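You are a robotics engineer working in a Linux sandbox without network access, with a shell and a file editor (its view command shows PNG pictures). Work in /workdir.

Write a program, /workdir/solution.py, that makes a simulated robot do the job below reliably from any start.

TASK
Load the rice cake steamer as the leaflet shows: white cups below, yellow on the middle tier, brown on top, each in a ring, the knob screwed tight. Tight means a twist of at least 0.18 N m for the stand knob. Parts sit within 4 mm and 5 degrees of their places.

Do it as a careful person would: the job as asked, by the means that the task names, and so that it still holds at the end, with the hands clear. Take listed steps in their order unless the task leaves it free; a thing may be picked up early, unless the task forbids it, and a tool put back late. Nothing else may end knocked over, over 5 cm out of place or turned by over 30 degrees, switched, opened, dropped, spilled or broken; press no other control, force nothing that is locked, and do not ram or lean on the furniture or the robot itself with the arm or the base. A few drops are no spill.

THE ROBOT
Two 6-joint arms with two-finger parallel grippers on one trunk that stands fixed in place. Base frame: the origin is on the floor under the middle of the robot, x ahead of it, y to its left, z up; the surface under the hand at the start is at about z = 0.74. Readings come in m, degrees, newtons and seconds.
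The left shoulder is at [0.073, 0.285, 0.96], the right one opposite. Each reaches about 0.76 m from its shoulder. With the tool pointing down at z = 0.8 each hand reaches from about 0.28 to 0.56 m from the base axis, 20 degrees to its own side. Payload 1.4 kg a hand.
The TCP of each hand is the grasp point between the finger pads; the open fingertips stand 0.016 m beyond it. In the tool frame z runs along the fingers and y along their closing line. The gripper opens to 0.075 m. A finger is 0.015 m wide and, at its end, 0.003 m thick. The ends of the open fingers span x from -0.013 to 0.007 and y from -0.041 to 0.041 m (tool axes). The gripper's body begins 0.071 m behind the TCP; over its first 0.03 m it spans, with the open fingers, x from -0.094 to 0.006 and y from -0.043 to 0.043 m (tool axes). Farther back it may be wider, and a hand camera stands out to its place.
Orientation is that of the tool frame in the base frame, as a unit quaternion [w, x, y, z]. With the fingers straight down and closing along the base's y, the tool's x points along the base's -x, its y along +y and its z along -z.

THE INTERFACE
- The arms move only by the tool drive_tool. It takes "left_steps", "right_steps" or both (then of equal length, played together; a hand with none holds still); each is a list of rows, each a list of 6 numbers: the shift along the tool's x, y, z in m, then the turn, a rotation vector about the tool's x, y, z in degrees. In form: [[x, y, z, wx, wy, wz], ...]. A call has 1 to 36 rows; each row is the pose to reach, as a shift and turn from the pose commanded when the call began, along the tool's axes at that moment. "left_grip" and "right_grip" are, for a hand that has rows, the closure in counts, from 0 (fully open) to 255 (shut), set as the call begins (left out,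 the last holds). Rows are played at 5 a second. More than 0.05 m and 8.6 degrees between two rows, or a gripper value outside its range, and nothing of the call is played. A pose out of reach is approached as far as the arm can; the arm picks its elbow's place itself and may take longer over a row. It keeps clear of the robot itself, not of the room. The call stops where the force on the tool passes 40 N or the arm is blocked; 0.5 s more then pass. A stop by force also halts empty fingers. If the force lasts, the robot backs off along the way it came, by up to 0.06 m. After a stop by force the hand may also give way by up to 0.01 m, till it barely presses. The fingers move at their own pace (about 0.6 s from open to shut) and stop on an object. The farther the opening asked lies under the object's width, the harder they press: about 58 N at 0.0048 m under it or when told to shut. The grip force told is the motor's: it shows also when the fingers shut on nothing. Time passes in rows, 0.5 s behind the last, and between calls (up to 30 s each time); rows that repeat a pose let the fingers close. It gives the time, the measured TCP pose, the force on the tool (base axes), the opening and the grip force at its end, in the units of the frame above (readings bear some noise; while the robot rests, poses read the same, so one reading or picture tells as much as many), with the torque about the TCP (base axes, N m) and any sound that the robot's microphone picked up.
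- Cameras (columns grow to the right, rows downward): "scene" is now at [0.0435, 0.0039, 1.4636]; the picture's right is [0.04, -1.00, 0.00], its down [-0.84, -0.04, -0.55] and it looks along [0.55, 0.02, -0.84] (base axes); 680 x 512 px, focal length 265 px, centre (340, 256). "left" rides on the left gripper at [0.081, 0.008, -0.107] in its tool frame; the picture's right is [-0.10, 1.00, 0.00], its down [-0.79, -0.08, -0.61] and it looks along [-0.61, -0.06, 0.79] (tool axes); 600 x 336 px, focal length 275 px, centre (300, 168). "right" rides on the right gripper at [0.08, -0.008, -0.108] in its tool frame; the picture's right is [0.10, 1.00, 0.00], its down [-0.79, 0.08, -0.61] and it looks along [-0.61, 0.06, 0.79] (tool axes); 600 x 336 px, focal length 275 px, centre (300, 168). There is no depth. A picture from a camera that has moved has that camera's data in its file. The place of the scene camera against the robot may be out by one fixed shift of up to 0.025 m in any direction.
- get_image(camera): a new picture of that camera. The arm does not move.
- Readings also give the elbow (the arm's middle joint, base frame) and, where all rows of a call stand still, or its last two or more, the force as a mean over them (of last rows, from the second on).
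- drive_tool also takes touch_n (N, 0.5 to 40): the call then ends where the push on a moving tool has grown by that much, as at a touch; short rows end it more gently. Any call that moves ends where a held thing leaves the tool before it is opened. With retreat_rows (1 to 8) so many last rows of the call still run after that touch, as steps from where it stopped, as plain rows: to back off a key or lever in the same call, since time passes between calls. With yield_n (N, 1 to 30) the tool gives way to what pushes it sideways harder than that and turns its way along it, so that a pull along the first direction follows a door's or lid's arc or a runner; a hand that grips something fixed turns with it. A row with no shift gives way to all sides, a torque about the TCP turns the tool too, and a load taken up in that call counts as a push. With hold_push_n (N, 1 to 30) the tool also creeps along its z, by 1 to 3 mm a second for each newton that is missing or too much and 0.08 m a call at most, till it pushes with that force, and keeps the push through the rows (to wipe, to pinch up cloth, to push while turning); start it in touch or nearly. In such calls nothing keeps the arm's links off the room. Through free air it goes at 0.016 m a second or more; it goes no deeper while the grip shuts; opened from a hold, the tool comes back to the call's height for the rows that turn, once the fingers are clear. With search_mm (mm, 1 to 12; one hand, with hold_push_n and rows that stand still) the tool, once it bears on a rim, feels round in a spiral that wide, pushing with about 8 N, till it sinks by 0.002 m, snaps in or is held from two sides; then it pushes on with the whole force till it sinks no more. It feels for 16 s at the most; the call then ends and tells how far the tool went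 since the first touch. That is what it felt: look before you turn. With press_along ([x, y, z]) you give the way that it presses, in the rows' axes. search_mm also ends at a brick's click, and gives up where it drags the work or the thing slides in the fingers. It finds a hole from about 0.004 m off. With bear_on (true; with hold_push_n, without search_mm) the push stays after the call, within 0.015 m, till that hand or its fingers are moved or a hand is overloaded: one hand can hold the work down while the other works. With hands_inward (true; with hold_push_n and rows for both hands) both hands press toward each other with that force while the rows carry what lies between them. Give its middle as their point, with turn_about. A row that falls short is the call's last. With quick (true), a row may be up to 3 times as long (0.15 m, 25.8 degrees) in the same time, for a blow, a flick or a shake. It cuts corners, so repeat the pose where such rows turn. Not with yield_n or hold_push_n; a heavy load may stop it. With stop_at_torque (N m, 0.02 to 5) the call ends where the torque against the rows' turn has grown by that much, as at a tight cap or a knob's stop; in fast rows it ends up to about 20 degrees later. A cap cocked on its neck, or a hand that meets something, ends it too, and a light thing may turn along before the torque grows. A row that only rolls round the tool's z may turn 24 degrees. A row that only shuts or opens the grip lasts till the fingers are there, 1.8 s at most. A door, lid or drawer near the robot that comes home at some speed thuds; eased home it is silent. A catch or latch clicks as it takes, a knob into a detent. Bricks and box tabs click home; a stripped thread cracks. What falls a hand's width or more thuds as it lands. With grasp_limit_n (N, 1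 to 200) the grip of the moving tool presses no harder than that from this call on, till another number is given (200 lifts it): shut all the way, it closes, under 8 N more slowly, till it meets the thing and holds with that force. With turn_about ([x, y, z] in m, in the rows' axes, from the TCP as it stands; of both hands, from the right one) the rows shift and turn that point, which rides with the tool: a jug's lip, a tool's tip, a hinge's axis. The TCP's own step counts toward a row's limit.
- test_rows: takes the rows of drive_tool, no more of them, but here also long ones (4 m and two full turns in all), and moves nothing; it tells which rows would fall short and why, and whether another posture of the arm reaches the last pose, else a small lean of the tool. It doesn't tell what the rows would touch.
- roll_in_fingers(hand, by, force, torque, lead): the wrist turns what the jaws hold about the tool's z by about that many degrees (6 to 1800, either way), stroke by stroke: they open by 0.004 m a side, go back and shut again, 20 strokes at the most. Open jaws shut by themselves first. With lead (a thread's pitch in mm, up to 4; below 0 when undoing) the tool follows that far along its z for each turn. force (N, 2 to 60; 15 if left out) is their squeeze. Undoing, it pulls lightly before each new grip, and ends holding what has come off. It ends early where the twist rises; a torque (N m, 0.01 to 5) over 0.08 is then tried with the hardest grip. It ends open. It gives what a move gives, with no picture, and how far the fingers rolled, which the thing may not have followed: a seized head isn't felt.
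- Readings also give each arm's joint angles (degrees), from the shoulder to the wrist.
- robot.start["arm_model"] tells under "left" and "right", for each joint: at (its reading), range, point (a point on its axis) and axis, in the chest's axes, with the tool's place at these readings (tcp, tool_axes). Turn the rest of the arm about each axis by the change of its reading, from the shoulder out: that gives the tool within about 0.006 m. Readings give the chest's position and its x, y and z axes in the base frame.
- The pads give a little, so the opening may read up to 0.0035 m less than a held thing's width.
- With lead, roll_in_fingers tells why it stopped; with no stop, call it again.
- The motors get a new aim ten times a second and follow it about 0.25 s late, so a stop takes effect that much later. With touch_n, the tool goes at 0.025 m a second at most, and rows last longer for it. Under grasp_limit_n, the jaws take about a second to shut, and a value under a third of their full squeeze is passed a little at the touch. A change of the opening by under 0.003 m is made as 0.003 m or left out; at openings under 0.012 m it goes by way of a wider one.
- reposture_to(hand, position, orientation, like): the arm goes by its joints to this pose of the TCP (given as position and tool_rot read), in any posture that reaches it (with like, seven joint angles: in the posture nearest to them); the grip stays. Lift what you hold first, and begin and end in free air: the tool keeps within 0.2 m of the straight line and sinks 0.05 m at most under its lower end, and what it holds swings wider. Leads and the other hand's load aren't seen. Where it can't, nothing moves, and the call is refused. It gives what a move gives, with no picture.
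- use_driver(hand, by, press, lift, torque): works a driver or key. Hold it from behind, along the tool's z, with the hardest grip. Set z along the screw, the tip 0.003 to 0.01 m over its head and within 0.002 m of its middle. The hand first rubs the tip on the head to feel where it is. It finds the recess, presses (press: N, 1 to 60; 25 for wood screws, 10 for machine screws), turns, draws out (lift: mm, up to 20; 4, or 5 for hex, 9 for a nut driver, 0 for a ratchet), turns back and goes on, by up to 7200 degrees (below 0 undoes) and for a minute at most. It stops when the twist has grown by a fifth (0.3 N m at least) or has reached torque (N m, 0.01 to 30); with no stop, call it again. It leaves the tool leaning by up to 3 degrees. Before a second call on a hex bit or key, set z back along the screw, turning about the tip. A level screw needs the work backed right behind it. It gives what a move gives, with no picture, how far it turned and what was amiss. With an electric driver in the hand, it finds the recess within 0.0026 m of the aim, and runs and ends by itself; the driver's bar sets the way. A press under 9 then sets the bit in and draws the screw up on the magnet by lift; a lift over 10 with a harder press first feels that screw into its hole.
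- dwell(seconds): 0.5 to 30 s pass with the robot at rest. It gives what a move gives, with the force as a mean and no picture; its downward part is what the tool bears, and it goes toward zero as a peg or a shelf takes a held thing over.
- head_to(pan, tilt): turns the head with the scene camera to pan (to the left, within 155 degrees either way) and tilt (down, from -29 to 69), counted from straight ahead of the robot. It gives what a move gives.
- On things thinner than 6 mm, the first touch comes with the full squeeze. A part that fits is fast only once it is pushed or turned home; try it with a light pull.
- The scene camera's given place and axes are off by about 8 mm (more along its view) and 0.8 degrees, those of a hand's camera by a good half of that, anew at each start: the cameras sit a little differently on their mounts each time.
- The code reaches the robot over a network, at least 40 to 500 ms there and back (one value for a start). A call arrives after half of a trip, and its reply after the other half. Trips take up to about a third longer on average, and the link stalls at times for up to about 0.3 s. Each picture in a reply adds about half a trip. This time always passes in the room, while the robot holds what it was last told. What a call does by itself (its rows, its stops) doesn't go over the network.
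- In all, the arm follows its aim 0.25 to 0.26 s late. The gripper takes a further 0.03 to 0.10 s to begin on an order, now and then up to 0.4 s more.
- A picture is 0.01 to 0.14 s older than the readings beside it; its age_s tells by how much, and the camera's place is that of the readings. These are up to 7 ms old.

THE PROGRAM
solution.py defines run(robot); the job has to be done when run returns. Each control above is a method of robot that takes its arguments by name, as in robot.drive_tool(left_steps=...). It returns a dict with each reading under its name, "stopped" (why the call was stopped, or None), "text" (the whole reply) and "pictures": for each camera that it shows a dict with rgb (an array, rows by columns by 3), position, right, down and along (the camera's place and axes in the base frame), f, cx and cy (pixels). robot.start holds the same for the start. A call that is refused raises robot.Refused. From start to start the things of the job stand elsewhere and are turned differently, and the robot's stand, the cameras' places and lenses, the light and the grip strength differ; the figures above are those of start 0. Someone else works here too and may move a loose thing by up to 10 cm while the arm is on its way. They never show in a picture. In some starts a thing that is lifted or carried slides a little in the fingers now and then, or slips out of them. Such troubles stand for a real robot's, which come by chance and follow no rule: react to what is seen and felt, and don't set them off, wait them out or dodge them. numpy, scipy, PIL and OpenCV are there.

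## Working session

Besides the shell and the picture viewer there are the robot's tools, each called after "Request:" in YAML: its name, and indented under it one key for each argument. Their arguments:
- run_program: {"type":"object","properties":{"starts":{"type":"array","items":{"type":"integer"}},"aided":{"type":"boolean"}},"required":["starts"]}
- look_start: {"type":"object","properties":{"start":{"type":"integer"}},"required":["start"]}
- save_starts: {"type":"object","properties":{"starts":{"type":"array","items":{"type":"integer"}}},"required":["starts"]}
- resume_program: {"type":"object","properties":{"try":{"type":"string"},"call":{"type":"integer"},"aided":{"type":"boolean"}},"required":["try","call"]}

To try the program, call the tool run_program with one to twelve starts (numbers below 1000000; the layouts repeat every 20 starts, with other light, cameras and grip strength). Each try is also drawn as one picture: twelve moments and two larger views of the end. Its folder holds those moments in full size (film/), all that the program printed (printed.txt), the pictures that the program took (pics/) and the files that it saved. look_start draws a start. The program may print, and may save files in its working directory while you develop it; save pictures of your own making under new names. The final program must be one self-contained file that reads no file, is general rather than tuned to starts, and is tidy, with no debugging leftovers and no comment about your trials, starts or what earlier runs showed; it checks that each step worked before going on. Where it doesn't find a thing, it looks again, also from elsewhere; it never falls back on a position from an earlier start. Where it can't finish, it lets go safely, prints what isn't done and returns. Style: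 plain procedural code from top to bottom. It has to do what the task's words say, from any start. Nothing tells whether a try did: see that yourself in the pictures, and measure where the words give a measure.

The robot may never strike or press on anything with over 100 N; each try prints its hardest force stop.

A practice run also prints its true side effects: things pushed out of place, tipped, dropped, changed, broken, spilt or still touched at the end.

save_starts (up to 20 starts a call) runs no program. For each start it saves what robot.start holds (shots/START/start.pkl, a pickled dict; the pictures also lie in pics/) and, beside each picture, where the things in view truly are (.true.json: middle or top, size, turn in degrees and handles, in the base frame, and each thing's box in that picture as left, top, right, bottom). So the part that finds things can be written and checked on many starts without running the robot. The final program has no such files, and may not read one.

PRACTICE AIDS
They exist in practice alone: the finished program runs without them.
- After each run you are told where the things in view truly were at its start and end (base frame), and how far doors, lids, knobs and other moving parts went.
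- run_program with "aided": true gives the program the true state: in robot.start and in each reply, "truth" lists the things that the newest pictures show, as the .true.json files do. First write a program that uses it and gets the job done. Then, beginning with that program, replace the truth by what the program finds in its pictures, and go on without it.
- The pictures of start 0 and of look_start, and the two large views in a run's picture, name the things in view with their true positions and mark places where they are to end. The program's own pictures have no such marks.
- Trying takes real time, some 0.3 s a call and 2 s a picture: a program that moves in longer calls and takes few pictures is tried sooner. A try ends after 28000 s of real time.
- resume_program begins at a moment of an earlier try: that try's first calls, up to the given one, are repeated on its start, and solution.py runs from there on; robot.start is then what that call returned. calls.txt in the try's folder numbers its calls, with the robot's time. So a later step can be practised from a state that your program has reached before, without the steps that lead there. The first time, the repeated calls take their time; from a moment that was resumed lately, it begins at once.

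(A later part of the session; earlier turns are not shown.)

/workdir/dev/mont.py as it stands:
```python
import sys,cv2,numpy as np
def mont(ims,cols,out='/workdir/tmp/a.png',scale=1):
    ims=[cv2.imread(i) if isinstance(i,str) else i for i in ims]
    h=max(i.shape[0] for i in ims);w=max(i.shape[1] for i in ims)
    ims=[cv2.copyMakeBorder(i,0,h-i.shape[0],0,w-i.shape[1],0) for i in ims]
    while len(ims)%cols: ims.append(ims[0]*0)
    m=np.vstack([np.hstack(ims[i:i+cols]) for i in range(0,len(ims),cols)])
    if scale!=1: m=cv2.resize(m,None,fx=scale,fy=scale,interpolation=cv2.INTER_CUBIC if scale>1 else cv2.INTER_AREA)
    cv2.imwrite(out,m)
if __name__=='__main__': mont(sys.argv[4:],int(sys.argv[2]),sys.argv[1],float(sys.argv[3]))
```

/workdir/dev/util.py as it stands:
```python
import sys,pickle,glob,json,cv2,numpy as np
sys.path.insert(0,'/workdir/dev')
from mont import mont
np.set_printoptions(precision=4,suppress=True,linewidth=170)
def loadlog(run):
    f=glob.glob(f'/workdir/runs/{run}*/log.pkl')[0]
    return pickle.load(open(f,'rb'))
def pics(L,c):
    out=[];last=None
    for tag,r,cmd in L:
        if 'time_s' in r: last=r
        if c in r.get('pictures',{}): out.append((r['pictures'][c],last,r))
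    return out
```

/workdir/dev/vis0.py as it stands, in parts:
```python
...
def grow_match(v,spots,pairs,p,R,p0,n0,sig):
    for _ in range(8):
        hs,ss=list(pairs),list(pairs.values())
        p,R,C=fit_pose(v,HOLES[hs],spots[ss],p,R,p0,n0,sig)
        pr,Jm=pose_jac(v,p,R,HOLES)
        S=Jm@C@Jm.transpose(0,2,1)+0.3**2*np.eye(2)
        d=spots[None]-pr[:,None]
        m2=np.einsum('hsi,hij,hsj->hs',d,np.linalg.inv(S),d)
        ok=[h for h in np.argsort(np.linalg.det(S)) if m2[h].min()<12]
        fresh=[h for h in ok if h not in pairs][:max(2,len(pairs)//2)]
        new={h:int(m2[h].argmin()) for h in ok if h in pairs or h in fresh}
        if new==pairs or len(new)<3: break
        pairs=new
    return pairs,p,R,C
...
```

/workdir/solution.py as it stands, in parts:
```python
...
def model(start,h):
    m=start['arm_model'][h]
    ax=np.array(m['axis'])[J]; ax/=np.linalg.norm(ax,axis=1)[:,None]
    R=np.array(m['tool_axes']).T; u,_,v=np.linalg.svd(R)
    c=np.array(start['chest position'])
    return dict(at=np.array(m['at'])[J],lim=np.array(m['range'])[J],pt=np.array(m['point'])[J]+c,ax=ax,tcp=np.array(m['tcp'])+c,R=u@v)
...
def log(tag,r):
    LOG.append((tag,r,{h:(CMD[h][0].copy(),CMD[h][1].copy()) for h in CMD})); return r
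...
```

View /workdir/tmp/a.png

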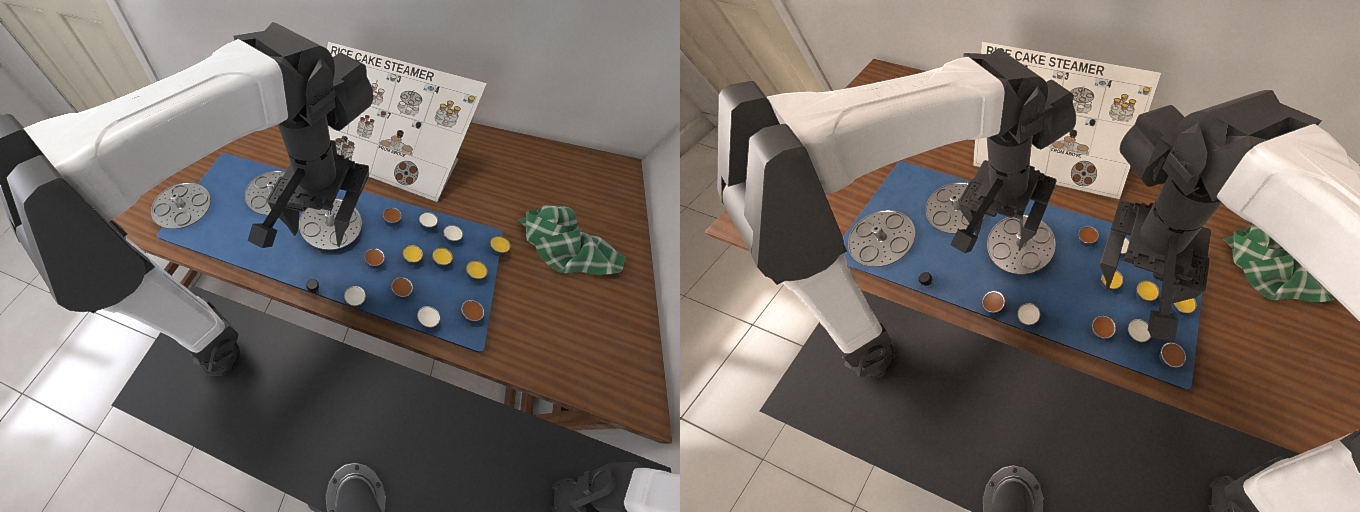

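```bash
mkdir -p /workdir/parts; cd /workdir/parts; cat > 00_head.py <<'E'
"""Load the rice cake steamer: white cups, tier, yellow cups, tier, brown cups, knob.

Lengths are in metres and angles in degrees. A pose is [x, y, z, heading, tilt, side]:
at zero angles the fingers point down and the hand's camera is on the robot's side.
"""
import cv2
import numpy as np
from scipy import ndimage
from scipy.optimize import least_squares, minimize
from scipy.spatial.transform import Rotation

# The robot.
HANDS = ("left", "right")
SHOULDER = {"left": np.array([0.06, 0.3, 0.96]), "right": np.array([0.06, -0.3, 0.96])}
UPPER_ARM, FOREARM, WRIST_LINK = 0.264, np.array([0.245, 0.0, 0.06]), 0.074
WRIST_TO_TCP = np.array([0.044, 0.0, 0.1664])
JOINT_LOW = np.array([-140.0, -85.0, 24.0, -86.0, -85.0, -116.0])
JOINT_HIGH = np.array([140.0, 115.0, 170.0, 86.0, 85.0, 116.0])
JOINT_FRICTION = np.array([0.3, 0.8, 0.85, 0.55, 0.7, 0.65])
FULL_OPENING = 0.075
PARK = {"left": np.array([0.09, 0.51, 0.99, 80.0, 0.0, 0.0]),
        "right": np.array([0.25, -0.37, 0.99, -10.0, 0.0, 0.0])}
DOWN = np.diag([-1.0, 1.0, -1.0])
UP = np.array([0.0, 0.0, 1.0])

# The parts. A plate's heights count from its upper face.
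TABLE_Z, MAT_Z = 0.74, 0.75
PLATE_R, PLATE_THICK, STAND_PLATE_H, TIER_PITCH = 0.0825, 0.003, 0.021, 0.042
SLEEVE_R, SLEEVE_H, POST_R, POST_H = 0.011, 0.039, 0.004, 0.138
RING_AT, RING_H = 0.052, 0.004
CUP_R, CUP_H = 0.024, 0.028
KNOB_R, KNOB_H = 0.015, 0.025
HOLES = np.array([[r * np.cos(np.radians(a + 90 * k)), r * np.sin(np.radians(a + 90 * k)), 0.0]
                  for k in range(4)
                  for r, a in ((0.030, 0), (0.044, 0), (0.058, 0), (0.070, 8), (0.070, -8))])
COLOURS = ("white", "yellow", "brown")

# The grid on which the table is mapped.
GRID = 0.002
GRID_X, GRID_Y = np.arange(0.12, 0.9, GRID), np.arange(-0.6, 0.86, GRID)


E
cat > 10_kin.py <<'E'
# ---------------------------------------------------------------- geometry

def turn(axis, angle):
    """Rotations about the x, y or z axis (0, 1, 2)."""
    c, s = np.cos(np.radians(angle)), np.sin(np.radians(angle))
    R = np.zeros(np.shape(angle) + (3, 3))
    i, j = (axis + 1) % 3, (axis + 2) % 3
    R[..., axis, axis] = 1
    R[..., i, i] = R[..., j, j] = c
    R[..., j, i], R[..., i, j] = s, -s
    return R


def from_rotvec(w):
    return cv2.Rodrigues(np.radians(np.asarray(w, float)))[0]


def to_rotvec(R):
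    return Rotation.from_matrix(R).as_rotvec(degrees=True)


def wrap(angle, period=360.0):
    return (angle + period / 2) % period - period / 2


def bearing(v):
    return np.degrees(np.arctan2(v[..., 1], v[..., 0]))


def lean(R):
    """The angle between a thing's own axis and the vertical."""
    return float(np.degrees(np.arccos(np.clip(R[2, 2], -1, 1))))


def flat_distance(a, b):
    return float(np.hypot(a[0] - b[0], a[1] - b[1]))


def axes_of(pose):
    return turn(2, pose[..., 3]) @ turn(1, -pose[..., 4]) @ turn(0, pose[..., 5]) @ DOWN


def pose_of(p, R):
    M = R @ DOWN
    angles = np.stack([np.arctan2(M[..., 1, 0], M[..., 0, 0]), np.arcsin(np.clip(M[..., 2, 0], -1, 1)),
                       np.arctan2(M[..., 2, 1], M[..., 2, 2])], -1)
    return np.concatenate([np.broadcast_to(p, angles.shape), np.degrees(angles)], -1)


def raised(pose, height):
    return pose + np.array([0, 0, height, 0, 0, 0])


def forward(hand, q):
    """The TCP's place and axes at the joint angles q."""
    swing, upper = turn(2, q[..., 0]), turn(1, q[..., 1])
    fore, link = turn(1, q[..., 1] + q[..., 2] - 90), turn(1, q[..., 1] + q[..., 2] + q[..., 3] - 180)
    wrist = np.array([0.02, 0, 0]) + upper @ (UP * UPPER_ARM) + fore @ FOREARM - link @ (UP * WRIST_LINK)
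    R = swing @ link @ turn(0, q[..., 4]) @ turn(2, q[..., 5]) @ DOWN
    return SHOULDER[hand] + (swing @ wrist[..., None])[..., 0] + R @ WRIST_TO_TCP, R


def inverse(hand, p, R):
    """The joint angles for a place and axes; out of reach, the elbow comes out straight."""
    wrist = p - R @ WRIST_TO_TCP - SHOULDER[hand]
    swing = bearing(wrist)
    M = turn(2, -swing) @ R @ DOWN
    pitch = np.arctan2(M[..., 0, 2], M[..., 2, 2])
    r = np.hypot(wrist[..., 0], wrist[..., 1]) - 0.02 + WRIST_LINK * np.sin(pitch)
    z = wrist[..., 2] + WRIST_LINK * np.cos(pitch)
    fore = np.linalg.norm(FOREARM)
    bend = np.arccos(np.clip((r * r + z * z - UPPER_ARM ** 2 - fore ** 2) / (2 * UPPER_ARM * fore), -1, 1))
    shoulder = np.arctan2(r, z) - np.arctan2(fore * np.sin(bend), UPPER_ARM + fore * np.cos(bend))
    elbow = bend + np.arctan2(FOREARM[2], FOREARM[0])
    return np.degrees(np.stack([np.radians(swing), shoulder, elbow, pitch + np.pi - shoulder - elbow,
                                -np.arcsin(np.clip(M[..., 1, 2], -1, 1)),
                                np.arctan2(M[..., 1, 0], M[..., 1, 1])], -1))


def joint_error(errors, q):
    """How far the links stand from what the motors read: fixed offsets and sag under gravity."""
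    sag = np.zeros(np.shape(q))
    sag[..., 1] = errors[6] * (np.sin(np.radians(q[..., 1])) - 0.3)
    sag[..., 3] = errors[7] * np.sin(np.radians(q[..., 1] + q[..., 2] + q[..., 3]))
    return errors[:6] + sag


def true_place(arm, q=None):
    q = arm["q"] if q is None else q
    return forward(arm["hand"], q + joint_error(arm["errors"], q))


def true_pose(arm):
    return pose_of(*true_place(arm))


def joints_for(arm, pose):
    """The motor angles that bring the real hand to a pose."""
    q = inverse(arm["hand"], pose[..., :3], axes_of(pose))
    return q - joint_error(arm["errors"], q - joint_error(arm["errors"], q))


def joint_room(q):
    """The least distance of any joint from its limits."""
    return np.minimum(q - JOINT_LOW, JOINT_HIGH - q).min(-1)


E
cat > 20_cam.py <<'E'
# ---------------------------------------------------------------- pictures

def make_view(picture):
    u, _, vt = np.linalg.svd(np.array([picture["right"], picture["down"], picture["along"]], float).T)
    return {"rgb": picture["rgb"].astype(np.float32), "p": np.array(picture["position"], float), "R": u @ vt,
            "f": picture["f"], "c": np.array([picture["cx"] - 0.5, picture["cy"] - 0.5])}


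def project(view, points):
    q = (np.asarray(points) - view["p"]) @ view["R"]
    return view["f"] * q[..., :2] / np.maximum(q[..., 2:], 1e-3) + view["c"]


def onto_plane(view, pixels, point, normal=UP):
    d = (np.asarray(pixels, float) - view["c"]) / view["f"]
    d = np.concatenate([d, np.ones(d.shape[:-1] + (1,))], -1) @ view["R"].T
    return view["p"] + d * (np.dot(point - view["p"], normal) / (d @ normal))[..., None]


def sample(image, pixels):
    """The image at sub-pixel places (rows, columns, 2); zero outside it."""
    pixels = pixels.astype(np.float32)
    return cv2.remap(image, pixels[..., 0], pixels[..., 1], cv2.INTER_LINEAR, borderValue=0)


def warmth(rgb):
    """Red against blue: below zero on the mat, near zero on steel, above it on wood and batter."""
    return (rgb[..., 0] - rgb[..., 2]) / (rgb.sum(-1) + 15)


def disc(radius):
    return cv2.getStructuringElement(cv2.MORPH_ELLIPSE, (2 * radius + 1, 2 * radius + 1))


def dark_spots(view, p, R, half):
    """Spots the size of a steam hole on the plane (p, R): their places on it and their pixels."""
    step = 0.0006
    g = np.arange(-half, half, step)
    X, Y = np.meshgrid(g, g)
    grey = sample(view["rgb"].mean(2) + 4, project(view, p + X[..., None] * R[:, 0] + Y[..., None] * R[:, 1]))
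    inside = cv2.erode((grey > 0).astype(np.uint8), disc(7), borderValue=0) > 0
    soft = cv2.GaussianBlur(grey, (0, 0), 1.2)
    dip = cv2.GaussianBlur(1 - soft / np.maximum(cv2.morphologyEx(soft, cv2.MORPH_CLOSE, disc(8)), 1), (0, 0), 2)
    peaks = (dip == cv2.dilate(dip, disc(5))) & (dip > 0.08) & inside
    yy, xx = np.mgrid[-9:10, -9:10]
    rr = np.hypot(xx, yy)
    around = (rr > 7) & (rr < 9.5)
    slope = np.linalg.pinv(np.c_[np.ones(around.sum()), xx[around], yy[around]])
    spots = []
    for y, x in np.argwhere(peaks[9:-9, 9:-9]) + 9:
        patch = soft[y - 9:y + 10, x - 9:x + 10]
        k = slope @ patch[around]
        dark = 1 - patch / np.maximum(k[0] + k[1] * xx + k[2] * yy, 1)
        depth = dark[rr < 2.5].mean()
        if depth > 0.1 and np.percentile(dark[around], 92) < 0.5 * depth:
            weight = np.clip(dark - 0.4 * depth, 0, 0.5 * depth) * (rr < 7.5)
            spots.append(np.array([g[x], g[y]]) + step * np.array([(weight * xx).sum(), (weight * yy).sum()]) / weight.sum())
    spots = np.array(spots).reshape(-1, 2)
    return spots, project(view, p + spots @ R[:, :2].T)


def pixel_slopes(view, p, R, points):
    """The pixels of a thing's points, and how they change with its shift and turn (radians)."""
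    arms = points @ R.T
    q = (arms + p - view["p"]) @ view["R"]
    D = np.zeros((len(points), 2, 3))
    D[:, 0, 0] = D[:, 1, 1] = 1
    D[:, :, 2] = -q[:, :2] / q[:, 2:]
    D = (D * (view["f"] / q[:, 2])[:, None, None]) @ view["R"].T
    return view["f"] * q[:, :2] / q[:, 2:] + view["c"], np.concatenate([D, np.cross(arms[:, None, :], D)], 2)


def belief_rows(p, R, belief):
    """Least-squares rows that hold a thing near the place and axis that it is believed to have."""
    axis, spread, tilt = R[:, 2], np.broadcast_to(belief["spread"], 3), np.radians(belief["tilt"])
    rows = np.zeros((6, 6))
    rows[:3, :3] = np.diag(1 / spread)
    rows[3:, 3:] = (np.eye(3) - np.outer(axis, axis)) / tilt + np.outer(axis, axis)
    return rows, np.r_[(belief["p"] - p) / spread, np.cross(axis, belief["R"][:, 2]) / tilt]


def fit_holes(view, spots, pairs, p, R, belief):
    """The plate's pose, and its covariance, from pairs {hole: spot}."""
    noise = 0.2
    for step in range(6):
        pixels, slopes = pixel_slopes(view, p, R, HOLES[list(pairs)])
        miss = (spots[list(pairs.values())] - pixels) / noise
        weight = 1 / np.sqrt(1 + (miss ** 2).sum(1) / 4 * (step > 2))
        rows, rest = belief_rows(p, R, belief)
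        A = np.vstack([(slopes * weight[:, None, None]).reshape(-1, 6) / noise, rows])
        cov = np.linalg.inv(A.T @ A)
        change = cov @ A.T @ np.r_[(miss * weight[:, None]).ravel(), rest]
        p, R = p + change[:3], from_rotvec(np.degrees(change[3:])) @ R
    return p, R, cov


def grow_match(view, spots, pairs, p, R, belief):
    """Add holes to a match, those first whose pixels are best foretold."""
    for _ in range(8):
        p, R, cov = fit_holes(view, spots, pairs, p, R, belief)
        pixels, slopes = pixel_slopes(view, p, R, HOLES)
        doubt = slopes @ cov @ slopes.transpose(0, 2, 1) + 0.09 * np.eye(2)
        miss = spots[None] - pixels[:, None]
        far = np.einsum("hsi,hij,hsj->hs", miss, np.linalg.inv(doubt), miss)
        fitting = [h for h in np.argsort(np.linalg.det(doubt)) if far[h].min() < 12]
        fresh = [h for h in fitting if h not in pairs][:max(2, len(pairs) // 2)]
        grown = {h: int(far[h].argmin()) for h in fitting if h in pairs or h in fresh}
        if grown == pairs:
            break
        pairs = grown
        if len(pairs) < 3:
            break
    return pairs, p, R, cov


def find_plate(view, p, R=np.eye(3), reach=0.05, spread=0.03, tilt=5.0, least=7):
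    """The pose of a plate within reach of p, from the pattern of its steam holes, or None."""
    belief = {"p": p, "R": R, "spread": spread, "tilt": tilt}
    places, spots = dark_spots(view, p, R, 0.08 + reach)
    if len(places) < least:
        return None
    at, holes = places @ [1, 1j], HOLES[:, :2] @ [1, 1j]
    guesses = []
    for h, k in ((0, 1), (1, 2), (0, 2), (2, 3), (2, 4), (3, 4), (0, 5)):
        scale = (at[None] - at[:, None]) / (holes[k] - holes[h])
        middle = at[:, None] - scale * holes[h]
        for a, b in np.argwhere((abs(abs(scale) - 1) < 0.06 + tilt / 20) & (abs(middle) < reach)):
            miss = abs(middle[a, b] + scale[a, b] * holes[:, None] - at[None]).min(1)
            guesses.append((-np.exp(-miss / 0.003).sum(), {h: a, k: b}, middle[a, b], np.angle(scale[a, b], deg=True)))
    best = ({},)
    for _, pairs, middle, yaw in sorted(guesses, key=lambda guess: guess[0])[:12]:
        match = grow_match(view, spots, pairs, p + R[:, :2] @ [middle.real, middle.imag], R @ turn(2, yaw), belief)
        best = max(best, match, key=lambda m: len(m[0]))
        if len(best[0]) >= 10:
            break
    if len(best[0]) < min(least, 5):
        return None
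    places, spots = dark_spots(view, best[1], best[2], 0.082)
    gaps = np.linalg.norm(HOLES[:, None, :2] - places[None], axis=2)
    pairs = {h: int(gaps[h].argmin()) for h in range(len(HOLES)) if len(places) and gaps[h].min() < 0.001}
    if len(pairs) < 3:
        return None
    pairs, p, found, cov = grow_match(view, spots, pairs, best[1], best[2], belief)
    if len(pairs) < least:
        return None
    quarter = 90 * np.round(bearing((R.T @ found)[:, 0]) / 90)
    return {"p": p, "R": found @ turn(2, -quarter), "cov": cov, "holes": len(pairs)}


def finger_outline():
    """Points on the open fingers' outline in tool axes, with the picture's side that is outside."""
    z = np.linspace(-0.024, 0.013, 20)
    back = np.c_[np.interp(z, [-0.024, 0, 0.01, 0.014], [-0.033, -0.018, -0.0098, -0.0062]), np.full(20, 0.0375), z]
    z = np.linspace(-0.044, 0.013, 20)
    front = np.c_[np.full(20, 0.0065), np.interp(z, [-0.045, -0.012, 0.004, 0.016], [0.0587, 0.0447, 0.0417, 0.0396]), z]
    one = np.vstack([back, front, np.tile([0.0055, 0.0388, 0.016], (5, 1))])
    outward = np.repeat([[-1.0, 0.0], [1.0, 0.0], [0.0, -1.0]], [20, 20, 5], axis=0)
    return np.vstack([one, one * [1, -1, 1]]), np.vstack([outward, outward * [-1, 1]])


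def find_mount(arm, views):
    """Where the hand's camera really sits on its mount, from the fingers' outline in its pictures."""
    image = cv2.GaussianBlur(np.mean([np.log(v["rgb"].mean(2) + 20) for v in views], 0), (0, 0), 0.6)
    points, outward = finger_outline()
    place, axes = arm["told_mount"]

    def contrast(shifts, twist, gap):
        view = dict(views[0], p=place, R=from_rotvec(twist) @ axes)
        pixels = project(view, points - shifts[:, None])
        step = sample(image, pixels + gap * outward) - sample(image, pixels - gap * outward)
        return np.tanh(step / 0.6).mean(1)

    across, along = np.arange(-0.012, 0.0125, 0.001), np.arange(-0.024, 0.025, 0.002)
    shifts = np.stack(np.meshgrid(across, across, along), -1).reshape(-1, 3) @ axes.T
    start = shifts[contrast(shifts, np.zeros(3), 2.0).argmax()]
    fit = minimize(lambda x: 0.002 * (x[3:] ** 2).sum() - contrast(x[None, :3] / 1000, x[3:], 0.9)[0],
                   np.r_[start * 1000, 0, 0, 0], method="Nelder-Mead",
                   options={"initial_simplex": np.r_[start * 1000, 0, 0, 0] + np.vstack([np.zeros(6), np.diag([1, 1, 1, .3, .3, .3])])})
    return np.r_[fit.x[:3] / 1000, fit.x[3:]], -fit.fun


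E
cat > 30_space.py <<'E'
# ---------------------------------------------------------------- free space

def hand_points(hand, opening):
    """Points on the surface of the fingers, gripper and camera, in tool axes."""
    half, points = opening / 2, []
    for z in np.linspace(0.016, -0.056, 10):
        back = np.interp(z, [-0.06, -0.02, 0, 0.016], [-0.075, -0.033, -0.019, -0.011])
        thick = np.interp(z, [-0.06, -0.045, -0.012, 0.016], [0.024, 0.021, 0.007, 0.003])
        points += [(x, s * (half + thick), z) for s in (-1, 1) for x in np.linspace(back, 0.007, int((0.007 - back) / 0.01) + 2)]
        points += [(x, s * half, z) for s in (-1, 1) for x in (back, 0.007)]
    for z, wide, step in ((-0.062, max(half + 0.024, 0.05), 0.01), (-0.08, 0.05, 0.02), (-0.1, 0.05, 0.02)):
        xs, ys = np.linspace(-0.094, 0.007, int(0.1 / step) + 1), np.linspace(-wide, wide, int(0.1 / step) + 1)
        points += [(x, y, z) for x in xs for y in ys if z > -0.07 or x in xs[[0, -1]] or abs(y) == wide]
    points += [(-0.044 + 0.032 * np.cos(a), 0.032 * np.sin(a), z)
               for a in np.linspace(0, 2 * np.pi, 10, endpoint=False) for z in (-0.125, -0.15)]
    side = 0.008 if hand == "left" else -0.008
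    cube = np.stack(np.meshgrid(*[[-0.017, 0, 0.017]] * 3), -1).reshape(-1, 3) @ turn(1, -37.6).T
    bracket = [(x, side * x / 0.08 + y, -0.115 - 0.2 * (0.08 - x)) for x in np.arange(-0.01, 0.08, 0.012) for y in (-0.007, 0.007)]
    return np.vstack([points, cube + [0.088, side, -0.116], bracket])


def circle(radius, z, count):
    a = np.linspace(0, 2 * np.pi, count, endpoint=False)
    return np.c_[radius * np.cos(a), radius * np.sin(a), np.full(count, z)]


def body_points(arm, opening=None):
    """The hand's points and those of what it holds."""
    points = hand_points(arm["hand"], arm["opening"] if opening is None else opening)
    held = arm["held"]
    if held is None:
        return points
    shape = {"cup": np.vstack([circle(CUP_R, 0, 12), circle(0.019, -CUP_H, 12)]),
             "knob": np.vstack([circle(KNOB_R, 0, 8), circle(0.01, -KNOB_H, 8)]),
             "tier": np.vstack([circle(r, -PLATE_THICK, int(r * 450)) for r in np.linspace(0.006, PLATE_R, 7)])}[held["kind"]]
    return np.vstack([points, held["p"] + shape @ held["R"].T])


def top_plate(job):
    """The middle of the uppermost plate on the stand."""
    return job["stand"]["p"] + UP * TIER_PITCH * job["level"]


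def ring_place(job, ring):
    return top_plate(job) + turn(2, job["top_yaw"] + 45 + 90 * ring) @ [RING_AT, 0, 0]


def obstacles(job, skip=None):
    """What stands on the table, as upright cylinders (x, y, radius, top)."""
    plate = top_plate(job)
    found = [(*plate[:2], PLATE_R, plate[2] + RING_H), (*plate[:2], SLEEVE_R, plate[2] + SLEEVE_H),
             (*plate[:2], POST_R, job["stand"]["p"][2] + POST_H)]
    found += [(*ring_place(job, ring)[:2], CUP_R, plate[2] + CUP_H) for ring in job["filled"]]
    for thing in job["things"]:
        x, y, z = thing["p"]
        if thing["kind"] == "tier":
            found.append((x, y, PLATE_R, z + RING_H + PLATE_R * np.sin(np.radians(lean(thing["R"])))))
        if thing is not skip:
            found.append({"cup": (x, y, CUP_R, z + CUP_R * np.sin(np.radians(lean(thing["R"])))),
                          "knob": (x, y, KNOB_R, z), "tier": (x, y, SLEEVE_R, z + SLEEVE_H)}[thing["kind"]])
    return np.array(found + job["clutter"])


def clearance(job, arm, poses, points, cylinders):
    """For each pose, the least gap between the given points (or the wrist's motor) and the room."""
    R = axes_of(poses)
    q = inverse(arm["hand"], poses[:, :3], R)
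    link = turn(2, q[:, 0]) @ turn(1, q[:, 1] + q[:, 2] + q[:, 3] - 180)
    motor = np.array([(x, y, z) for x in (0.04, 0.06, 0.085) for y, z in ((-0.03, 0), (-0.02, -0.025), (0, -0.033), (0.02, -0.025), (0.03, 0))])
    cloud = np.concatenate([points @ R.transpose(0, 2, 1),
                            motor @ link.transpose(0, 2, 1) - (R @ WRIST_TO_TCP)[:, None]], 1) + poses[:, None, :3]
    x, y, z = cloud.astype(np.float32).transpose(2, 0, 1)
    back = job["back"][np.clip((y - GRID_Y[0]) / GRID, 0, len(GRID_Y) - 1).astype(int)]
    gap = np.minimum.reduce([z - MAT_Z + 0.006, np.maximum(x - 0.17, z - 0.865), y - job["wall"],
                             0.866 * (back - x) + 0.5 * (z - TABLE_Z)]).min(1)
    for cx, cy, radius, top in cylinders:
        near = np.hypot(poses[:, 0] - cx, poses[:, 1] - cy) < radius + 0.22
        near &= z.min(1) < top + 0.04
        if near.any():
            out, over = np.hypot(x[near] - cx, y[near] - cy) - radius, z[near] - top
            apart = np.where((out > 0) & (over > 0), np.hypot(out, over), np.maximum(out, over))
            gap[near] = np.minimum(gap[near], apart.min(1))
    return np.minimum(gap, 0.04)


def to_polar(hand, pose):
    offset = pose[:3] - SHOULDER[hand]
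    return np.array([np.hypot(*offset[:2]), bearing(offset), pose[2], wrap(pose[3] - bearing(offset)), pose[4], pose[5]])


def from_polar(hand, polar):
    r, a = polar[..., 0], np.radians(polar[..., 1])
    return np.stack([SHOULDER[hand][0] + r * np.cos(a), SHOULDER[hand][1] + r * np.sin(a), polar[..., 2],
                     polar[..., 1] + polar[..., 3], polar[..., 4], polar[..., 5]], -1)


def leg_length(a, b):
    """The way between two polar poses, with a turn of 7 degrees counted as 0.04 m."""
    d = b - a
    shift = np.linalg.norm([d[0], np.radians(d[1]) * max(a[0], b[0]), d[2]])
    return max(shift, np.linalg.norm([d[1] + d[3], d[4], d[5]]) * 0.04 / 7)


def plan_route(job, arm, goal, skip=None):
    """The corners (polar poses) of a short route to the goal that keeps clear of everything, or None."""
    hand, points, cylinders = arm["hand"], body_points(arm), obstacles(job, skip)
    start, end = to_polar(hand, true_pose(arm)), to_polar(hand, goal)
    routes = [[start, end]]
    rng = np.random.default_rng(0)
    for _ in range(400):
        top = min(max(start[2], end[2]) + rng.uniform(0, 0.15), 1.02) if rng.random() < 0.7 else rng.uniform(0.86, 1.0)
        pull = rng.choice([1, 1, 0.93, 0.85, 0.7], 2)
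        first, last = start.copy(), end.copy()
        for corner, factor in zip((first, last), pull):
            corner[0], corner[2] = max(corner[0] * factor, min(corner[0], 0.24)), max(top, corner[2] - 0.1 * (factor < 1))
            corner[3] *= rng.choice([1, 1, 0.9])
        middle = (first + last) / 2
        middle[0] = max(middle[0] * rng.uniform(0.6, 1), 0.22)
        routes.append([start, first, last, end] if rng.random() < 0.6 else [start, first, middle, last, end])
    routes.sort(key=lambda route: sum(leg_length(a, b) + 0.03 for a, b in zip(route, route[1:])))
    ends = from_polar(hand, np.array([start, end]))
    end_gaps, end_room = clearance(job, arm, ends, points, cylinders), joint_room(joints_for(arm, ends))
    best, best_margin = None, -0.012
    for route in routes:
        polar = np.vstack([np.linspace(a, b, int(leg_length(a, b) / 0.015) + 2) for a, b in zip(route, route[1:])])
        poses = from_polar(hand, polar)
        if joint_room(joints_for(arm, poses)).min() < min(0, end_room.min() - 0.3):
            continue
        away = np.linalg.norm(poses[:, None, :3] - ends[:, :3], axis=2) + 0.001 * abs(wrap(poses[:, None, 3] - ends[:, 3]))
        needed = np.minimum((end_gaps - 0.002 + 0.25 * np.maximum(away - 0.03, 0)).min(1), 0.022)
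        if (clearance(job, arm, poses[::4], points, cylinders) - needed[::4]).min() < best_margin:
            continue
        gaps = clearance(job, arm, poses, points, cylinders)
        if (gaps >= needed).all():
            return route
        if (gaps - needed).min() > best_margin and (gaps > np.minimum(needed, 0.006)).all():
            best, best_margin = route, (gaps - needed).min()
    return best


E
cat > 40_move.py <<'E'
# ---------------------------------------------------------------- moving

def read_place(reply, hand):
    w, x, y, z = reply[hand + "_tool_rot"]
    return np.array(reply[hand + "_position"]), Rotation.from_quat([x, y, z, w]).as_matrix()


def new_arm(start, hand):
    p, R = read_place(start, hand)
    view, q = make_view(start["pictures"][hand]), inverse(hand, p, R)
    mount = R.T @ (view["p"] - p), R.T @ view["R"]
    return {"hand": hand, "q": q, "aim": q, "aim_known": False, "errors": np.zeros(8), "told_mount": mount,
            "mount": mount, "lag": np.array([-JOINT_FRICTION, JOINT_FRICTION]), "opening": FULL_OPENING,
            "held": None, "reply": start}


def take_readings(job, reply):
    for hand, arm in job["arms"].items():
        arm["q"] = inverse(hand, *read_place(reply, hand))
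        arm["opening"], arm["reply"] = reply[hand + "_opening"], reply


def drive(job, arm, aims, opening=None, **options):
    """Play motor aims as rows. False where the robot cut the call short."""
    hand, aims = arm["hand"], list(aims)
    if opening is not None:
        options[hand + "_grip"] = int(np.clip(round(255 * (1 - opening / FULL_OPENING)), 0, 255))
    while aims:
        p0, R0 = forward(hand, arm["aim"])
        rows, last = [np.zeros(6)], arm["aim"]
        while aims and len(rows) <= 36 and np.linalg.norm(rows[-1][3:]) < 100:
            for share in (1, 0.5, 0.25, 0.1, 0.02):
                aim = last + share * (aims[0] - last)
                p, R = forward(hand, aim)
                row = np.r_[R0.T @ (p - p0), to_rotvec(R0.T @ R)]
                if np.linalg.norm((row - rows[-1])[:3]) < 0.049 and np.linalg.norm((row - rows[-1])[3:]) < 8.5:
                    break
            if share == 1:
                aims.pop(0)
            rows.append(row)
            last = aim
        reply = job["robot"].drive_tool(**{hand + "_steps": np.array(rows[1:]).tolist()}, **options)
        take_readings(job, reply)
        arm["aim"] = last
        if reply["stopped"] or "as far as the arm can" in reply["text"]:
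            arm["aim"], arm["aim_known"] = arm["q"], False
            return False
    return True


def reset_aim(job, arm):
    """In free air, set the motors' aim to a known value."""
    q = np.clip(arm["q"], JOINT_LOW, JOINT_HIGH)
    p, R = forward(arm["hand"], q)
    x, y, z, w = Rotation.from_matrix(R).as_quat().tolist()
    try:
        take_readings(job, job["robot"].reposture_to(hand=arm["hand"], position=p.tolist(), orientation=[w, x, y, z]))
    except job["robot"].Refused:
        return
    arm["aim"], arm["aim_known"] = q, True


def follow(job, arm, path, opening=None, rest=1):
    """Follow motor angles, leading each joint by the lag that its friction causes."""
    steps = np.diff(np.vstack([arm["q"], path]), axis=0)
    lead, aims = np.clip(arm["aim"] - arm["q"], *arm["lag"]), []
    for q, step in zip(path, steps):
        lead = np.clip(lead + 6 * step, *arm["lag"])
        aims.append(np.clip(q + lead, JOINT_LOW - 1.5, JOINT_HIGH + 1.5))
    done = drive(job, arm, aims + aims[-1:] * rest, opening)
    if done and arm["aim_known"] and np.linalg.norm(steps.sum(0)) > 25:
        lag = np.clip(arm["aim"] - arm["q"], -2.5 * JOINT_FRICTION, 2.5 * JOINT_FRICTION)
        for side, sign in enumerate((-1, 1)):
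            slid = (sign * steps[-3:].sum(0) > 0.5) & (sign * lag > 0)
            arm["lag"][side, slid] += 0.25 * (lag - arm["lag"][side])[slid]
    return done


def eased(start, end, rows):
    """Rows from start to end that begin and end gently."""
    pace = np.minimum(np.minimum(np.arange(rows) + 0.7, rows - np.arange(rows) - 0.6), 2.5)
    return start + (np.cumsum(pace) / pace.sum())[:, None] * (end - start)


def travel(job, arm, goal, opening=None, skip=None):
    """Go to a pose by a clear route."""
    if not arm["aim_known"]:
        reset_aim(job, arm)
    route = plan_route(job, arm, goal, skip)
    if route is None:
        return False
    stride = 0.042 if arm["held"] is None else 0.032
    legs = [eased(a, b, int(leg_length(a, b) / stride + 2.8)) for a, b in zip(route, route[1:]) if leg_length(a, b) > 0.001]
    polar = np.vstack(legs + [route[-1]])
    return follow(job, arm, joints_for(arm, from_polar(arm["hand"], polar)), opening)


def straight(job, arm, goal, stride=0.012, opening=None):
    """Go to a nearby pose in a straight line."""
    start = true_pose(arm)
    goal = np.r_[goal[:3], start[3] + wrap(goal[3] - start[3]), goal[4:]]
    rows = int(max(np.linalg.norm(goal[:3] - start[:3]) / stride, np.linalg.norm(goal[3:] - start[3:]) / 5) + 2.5)
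    return follow(job, arm, joints_for(arm, eased(start, goal, rows)), opening)


def look(job, arm):
    """A picture from the resting hand's camera, placed where that camera really is."""
    place, axes = arm["told_mount"]
    for _ in range(3):
        view = make_view(job["robot"].get_image(camera=arm["hand"])["pictures"][arm["hand"]])
        R = view["R"] @ axes.T
        p = view["p"] - R @ place
        moved = np.linalg.norm(p - forward(arm["hand"], arm["q"])[0])
        arm["q"] = view["q"] = inverse(arm["hand"], p, R)
        if moved < 0.0007:
            break
    p, R = true_place(arm)
    return dict(view, p=p + R @ arm["mount"][0], R=R @ arm["mount"][1])


def look_from_head(job):
    view = make_view(job["robot"].get_image(camera="scene")["pictures"]["scene"])
    return dict(view, p=view["p"] + job["head_error"][:3], R=from_rotvec(job["head_error"][3:]) @ view["R"])


def park(job, arm):
    if np.linalg.norm(true_pose(arm)[:3] - PARK[arm["hand"]][:3]) > 0.03:
        travel(job, arm, PARK[arm["hand"]])


E
cat > 50_calib.py <<'E'
# ---------------------------------------------------------------- the table, seen from the head

def table_map(view, z):
    """The picture laid out on the table's grid, as if all that it shows were at height z."""
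    X, Y = np.meshgrid(GRID_X, GRID_Y, indexing="ij")
    return sample(view["rgb"], project(view, np.stack([X, Y, np.full(X.shape, z)], -1)))


def map_room(job, view):
    """Find the mat, the foot of the leaflet behind it and the limit to the right."""
    image = cv2.GaussianBlur(table_map(view, MAT_Z), (0, 0), 1)
    warm, bright = warmth(image), image.mean(2)
    labels, count = ndimage.label(ndimage.binary_opening((warm < -0.16) & (bright > 25), disc(2)))
    if count == 0:
        return False
    blue = labels == np.bincount(labels.ravel())[1:].argmax() + 1
    corners = cv2.boxPoints(cv2.minAreaRect(np.argwhere(blue)[:, ::-1].astype(np.float32)))
    mat = cv2.fillConvexPoly(np.zeros(blue.shape, np.uint8), np.round(corners).astype(np.int32), 1)
    job["mat"] = (ndimage.distance_transform_edt(mat) - ndimage.distance_transform_edt(1 - mat)) * GRID
    job["wall"] = GRID_Y[int(corners[:, 0].min())] - 0.3
    pale = (abs(warm) < 0.1) & (bright > 1.3 * np.median(bright[blue])) & (job["mat"] < 0)
    pale &= (GRID_X > GRID_X[int(corners[:, 1].mean())])[:, None]
    pale = ndimage.binary_opening(ndimage.binary_closing(pale, disc(2)), np.ones((12, 45)))
    job["back"] = ndimage.minimum_filter1d(np.where(pale.any(0), GRID_X[pale.argmax(0)], 1.0), 21)
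    return True


def on_map(field, p):
    return field[int(np.clip(round((p[0] - GRID_X[0]) / GRID), 0, len(GRID_X) - 1)),
                 int(np.clip(round((p[1] - GRID_Y[0]) / GRID), 0, len(GRID_Y) - 1))]


def steel_discs(job, view, count):
    """The rough middles of the plates: grey discs on a coloured ground."""
    image = table_map(view, MAT_Z + 0.01)
    grey = ((abs(warmth(image)) < 0.11) & (image.mean(2) > 0.75 * np.median(image.mean(2)[job["mat"] > 0]))).astype(np.float32)
    inner, outer = np.pad(disc(38), 12).astype(np.float32), disc(50).astype(np.float32)
    outer[np.pad(disc(45), 5) > 0] = 0
    score = cv2.filter2D(grey, -1, inner / inner.sum() - outer / outer.sum()) * (job["mat"] > -0.04)
    middles = []
    while len(middles) < count and score.max() > 0.4:
        i, j = np.unravel_index(score.argmax(), score.shape)
        middles.append(np.array([GRID_X[i], GRID_Y[j], MAT_Z + 0.01]))
        cv2.circle(score, (int(j), int(i)), 70, 0, -1)
    return middles


def post_contrast(view, middle):
    """How clearly a thin bar rises from a plate's middle."""
    foot, tip = project(view, middle + np.outer([0.06, 0.135], UP))
    across = np.array([tip[1] - foot[1], foot[0] - tip[0]]) / np.linalg.norm(tip - foot)
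    unit = view["f"] * POST_R / np.linalg.norm(middle + 0.1 * UP - view["p"])
    strip = sample(view["rgb"], np.linspace(foot, tip, 24)[:, None] + np.outer(np.arange(-12, 13) * unit / 2, across))
    bend = np.linalg.norm(strip[:, 4:-4] - (strip[:, :-8] + strip[:, 8:]) / 2, axis=2)
    return float(np.percentile(bend[:, 4:-4], 30, axis=0).max())


# ---------------------------------------------------------------- calibration

def viewpoint(job, arm, target, distance=0.2, heading=None, tilt=None):
    """A free pose from which the hand's camera sees the target in front of its fingers."""
    hand = arm["hand"]
    toward = bearing(target - SHOULDER[hand])
    grid = np.stack(np.meshgrid(toward + np.arange(-105, 106, 15.0), np.arange(-20, 46, 10.0), [0.0],
                                distance * np.array([1, 1.2, 1.45, 1.75, 2.1])), -1).reshape(-1, 4)
    R = axes_of(np.c_[np.zeros((len(grid), 3)), grid[:, :3]])
    sight = np.array([-0.4, 0, 0.917])
    poses = np.c_[target - (R @ sight) * grid[:, 3:] - R @ arm["mount"][0], grid[:, :3]]
    cost = grid[:, 3] / distance * 60 + abs(grid[:, 1] - (5 if tilt is None else tilt))
    cost += abs(wrap(grid[:, 0] - (true_pose(arm)[3] if heading is None else toward + heading))) * (0.1 if heading is None else 0.6)
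    fit = (joint_room(joints_for(arm, poses)) > 5) & (np.hypot(*(poses[:, :2] - SHOULDER[hand][:2]).T) > 0.2)
    poses, cost = poses[fit], cost[fit]
    if len(poses):
        fit = clearance(job, arm, poses, body_points(arm), obstacles(job)) > job["doubt"]
        poses, cost = poses[fit], cost[fit]
    return poses[cost.argmin()] if len(poses) else None


def sighting(view, plate, **labels):
    """A plate's pose in the camera's axes, weighted by how well it is known."""
    to_camera = np.kron(np.eye(2), view["R"].T)
    cov = to_camera @ plate["cov"] @ to_camera.T
    if "hand" in labels:
        cov += np.diag([0.0006] * 3 + [0.003] * 3) ** 2
    return dict(labels, p=view["R"].T @ (plate["p"] - view["p"]), R=view["R"].T @ plate["R"],
                weight=np.linalg.cholesky(np.linalg.inv(cov)).T)


def adjust(job, head, sightings, mounts, plates):
    """Fit the joints' offsets, the cameras' mounts and the plates' poses to all sightings."""
    def mount_of(hand, x):
        place, axes = job["arms"][hand]["told_mount"]
        return place + x[:3], from_rotvec(x[3:]) @ axes

    def misfit(x):
        arms, head_error, poses = dict(zip(HANDS, x[:28].reshape(2, 14))), x[28:34], x[34:].reshape(-1, 6)
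        rows = []
        for seen in sightings:
            if "hand" in seen:
                errors = arms[seen["hand"]]
                p, R = forward(seen["hand"], seen["q"] + joint_error(errors, seen["q"]))
                place, axes = mount_of(seen["hand"], errors[8:])
                p, R = p + R @ place, R @ axes
            else:
                p, R = head["p"] + head_error[:3], from_rotvec(head_error[3:]) @ head["R"]
            pose = poses[seen["plate"]]
            plate = from_rotvec([*pose[3:5], 0]) @ turn(2, pose[5])
            plate = plate @ turn(2, 90 * np.round(bearing((plate.T @ R @ seen["R"])[:, 0]) / 90))
            rows.append(seen["weight"] @ np.r_[R.T @ (pose[:3] - p) - seen["p"], cv2.Rodrigues(R.T @ plate @ seen["R"].T)[0][:, 0]])
        for hand, errors in arms.items():
            tips = np.array([[0.0055, 0.0388, 0.016], [0.0055, -0.0388, 0.016]])
            (place, axes), (seen_place, seen_axes) = mount_of(hand, errors[8:]), mount_of(hand, mounts[hand])
            rows += [errors[:6] / 3, (errors[6:8] - [0.6, 0.2]) / 0.4, errors[11:] / 0.5,
                     ((tips - place) @ axes - (tips - seen_place) @ seen_axes).ravel() / 0.0004]
        rows += [head_error / [0.02, 0.02, 0.02, 1, 1, 1], (poses[0, 2:5] - [MAT_Z + STAND_PLATE_H, 0, 0]) / [0.0005, 0.05, 0.05]]
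        return np.concatenate(rows)

    start = np.concatenate([np.r_[job["arms"][h]["errors"], mounts[h]] for h in HANDS] + [job["head_error"]]
                           + [np.r_[plate["p"], 0, 0, bearing(plate["R"][:, 0])] for plate in plates])
    scale = np.concatenate([[1] * 8 + [0.003] * 3 + [1] * 3] * 2 + [[0.003] * 3 + [1] * 3] * (1 + len(plates)))
    x = least_squares(misfit, start, x_scale=scale, max_nfev=8).x
    fit = least_squares(misfit, x, x_scale=scale, loss="soft_l1", f_scale=2, max_nfev=8)
    for hand, errors in zip(HANDS, fit.x[:28].reshape(2, 14)):
        job["arms"][hand].update(errors=errors[:8], mount=mount_of(hand, errors[8:]))
    job["head_error"] = fit.x[28:34]
    for plate, pose in zip(plates, fit.x[34:].reshape(-1, 6)):
        plate.update(p=pose[:3], R=from_rotvec([*pose[3:5], 0]) @ turn(2, pose[5]))
    return np.linalg.norm(fit.fun[:6 * len(sightings)].reshape(-1, 6), axis=1)


def calibrate(job):
    """Find the plates, and use them to learn where the hands and cameras really are."""
    job["head_error"] = np.zeros(6)
    head = look_from_head(job)
    middles = steel_discs(job, head, 3) if map_room(job, head) else []
    if len(middles) < 3:
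        return False
    middles.sort(key=lambda middle: -post_contrast(head, middle))
    plates, sightings = [], []
    for index, middle in enumerate(middles):
        p = onto_plane(head, project(head, middle), UP * (MAT_Z + (PLATE_THICK if index else STAND_PLATE_H)))
        plates.append({"kind": "tier", "p": p, "R": np.eye(3)})
        seen = find_plate(head, p, reach=0.02)
        if seen:
            sightings.append(sighting(head, seen, plate=index))
            plates[-1]["R"] = seen["R"]
    job.update(stand=plates[0], things=plates[1:], doubt=0.035, clutter=[(*plates[0]["p"][:2], 0.03, MAT_Z + 0.17), (0.4, 0.0, 1.0, MAT_Z + 0.05)])
    mounts = {}
    for hand, arm in job["arms"].items():
        views = [make_view(job["robot"].start["pictures"][hand])]
        tour = [(0, -50, 0), (0, 0, 25), (0, 50, 0), (0, 0, -10)] + [(1, -60, 10), (2, 60, -10)] * (hand == "left")
        for index, heading, tilt in tour:
            pose = viewpoint(job, arm, plates[index]["p"], 0.24, heading, tilt)
            if pose is not None and travel(job, arm, pose):
                views.append(look(job, arm))
                for number, plate in enumerate(plates):
                    seen = find_plate(views[-1], plate["p"], reach=0.08, least=9)
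                    if seen:
                        sightings.append(sighting(views[-1], seen, plate=number, hand=hand, q=views[-1]["q"]))
        park(job, arm)
        mounts[hand], contrast = find_mount(arm, views)
        if contrast < 0.1 or sum(seen.get("hand") == hand for seen in sightings) < 2:
            return False
    misses = adjust(job, head, sightings, mounts, plates)
    job.update(doubt=0.022, clutter=[], top_yaw=bearing(plates[0]["R"][:, 0]))
    return misses.max() < 12


E
cat > 90_run.py <<'E'
def new_job(robot):
    return {"robot": robot, "arms": {hand: new_arm(robot.start, hand) for hand in HANDS}, "head_error": np.zeros(6),
            "stand": {"p": np.array([2.0, 0.0, MAT_Z]), "R": np.eye(3)}, "level": 0, "top_yaw": 0.0, "filled": [],
            "things": [], "clutter": [(0.4, 0.0, 1.0, 0.93)], "back": np.full(len(GRID_Y), 0.6), "wall": -0.62, "doubt": 0.035}


def run(robot):
    job = new_job(robot)
    for arm in job["arms"].values():
        park(job, arm)
    take_readings(job, robot.head_to(pan=15, tilt=58))
    ok = calibrate(job)
    print("calibrated", ok)
    look_from_head(job)
    return job
E
cd ..; cat > dev/wrap.py <<'E'

# ======================= development wrapper =======================
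import pickle as _pk, time as _tm, types as _ty, traceback as _tb
_LOG=[]
_main=run
def _spy(name,show):
    f=globals()[name]
    def g(*a,**k):
        t=_tm.process_time();r=f(*a,**k);s=show(a,k,r)
        if s is not None: print('  [%d] %s %s (%.1fs)'%(len(_LOG),name,s,_tm.process_time()-t))
        return r
    globals()[name]=g
def _state(job):
    d={k:v for k,v in job.items() if k not in('robot','mat')}
    d['arms']={h:{k:v for k,v in a.items() if k!='reply'} for h,a in job['arms'].items()}
    return _pk.dumps(d)
_JOB=[]
_nj=new_job
def new_job(robot):
    _JOB.append(_nj(robot));return _JOB[-1]
def _proxy(robot):
    P=_ty.SimpleNamespace(start=robot.start,Refused=robot.Refused)
    def mk(n):
        def f(**k):
            r=getattr(robot,n)(**k)
            _LOG.append((n,k,r,_state(_JOB[-1]) if _JOB and n=='get_image' else None))
            if n!='get_image':
                x=[l for l in r['text'].split('\n') if not l.startswith(('left_','right_','time_s','chest','head pan')) and 'joints allow' not in l]
                if x or r['stopped']: print('  [%d] %s'%(len(_LOG),n),r['stopped'],x)
            return r
        return f
    for n in ('drive_tool','get_image','reposture_to','head_to','dwell','test_rows','roll_in_fingers'): setattr(P,n,mk(n))
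    return P
np.set_printoptions(precision=4,suppress=True,linewidth=170)
def run(robot):
    try: (globals().get('dev_main') or _main)(_proxy(robot))
    except Exception: _tb.print_exc(file=__import__('sys').stdout)
    finally: _pk.dump(dict(start=robot.start,log=_LOG,end=_state(_JOB[-1]) if _JOB else None,mat=_JOB[-1].get('mat') if _JOB else None),open('log.pkl','wb'))
E
cat > dev/spy1.py <<'E'
_spy('adjust',lambda a,k,r:'n=%d max=%.1f med=%.1f %s'%(len(r),r.max(),np.median(r),a[4][0]['p']))
_spy('find_mount',lambda a,k,r:'%s %.2f'%((r[0]*[1000,1000,1000,1,1,1]).round(1),r[1]))
_spy('travel',lambda a,k,r:None if r else 'FAILED %s'%a[2])
E
cat > build.sh <<'E'
#!/bin/bash
# build.sh [dev files...] : with arguments, appends the development wrapper
cd /workdir; cat parts/*.py > dev/sol.py
if [ $# -gt 0 ]; then cat dev/sol.py dev/wrap.py "$@" > solution.py; else cp dev/sol.py solution.py; fi
python3 -c "import ast;ast.parse(open('/workdir/solution.py').read())"
E
chmod +x build.sh; ./build.sh dev/spy1.py; cd dev; python3 - <<'E'
from util import *
from sol import *
import types,time
for s in (0,2,3,12):
    st=pickle.load(open(f'/workdir/shots/{s}/start.pkl','rb'))
    job=new_job(types.SimpleNamespace(start=st))
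    for h,a in job['arms'].items():
        t=time.time();r=plan_route(job,a,PARK[h]);print(s,h,None if r is None else len(r),joint_room(joints_for(a,PARK[h])),len(body_points(a)),round(time.time()-t,2),find_mount(a,[make_view(st['pictures'][h])]))
E
```

```text
0 left 5 8.19615080047204 382 0.02 (array([-0.0047, -0.0033, -0.0022, -0.2914, -0.1186,  0.2377]), np.float64(0.37459261430923124))
0 right 2 8.010444764943983 382 0.02 (array([-0.0079, -0.0041,  0.0037, -0.1131,  0.0612,  0.1607]), np.float64(0.5040010336291784))
2 left 4 8.19615080047204 382 0.02 (array([ 0.0078,  0.0016, -0.008 , -0.0488, -0.0124,  0.1256]), np.float64(0.5807347332711408))
2 right 2 8.010444764943983 382 0.02 (array([-0.0016, -0.0017,  0.0042, -0.016 , -0.5091,  0.28  ]), np.float64(0.40197764681249726))
3 left 4 8.19615080047204 382 0.02 (array([-0.0006, -0.0047,  0.0008, -0.3724,  0.1386,  0.3978]), np.float64(0.4296099591755281))
3 right 2 8.010444764943983 382 0.02 (array([-0.0066,  0.0037,  0.0099,  0.0675, -0.3014,  0.137 ]), np.float64(0.30933672036309556))
12 left 2 8.19615080047204 382 0.02 (array([ 0.0033, -0.0037, -0.0036,  0.0438, -0.0326,  0.0014]), np.float64(0.5744128193123557))
12 right 2 8.010444764943983 382 0.02 (array([ 0.0028,  0.0018, -0.0019, -0.154 ,  0.0085,  0.2705]), np.float64(0.5513509360869739))
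```

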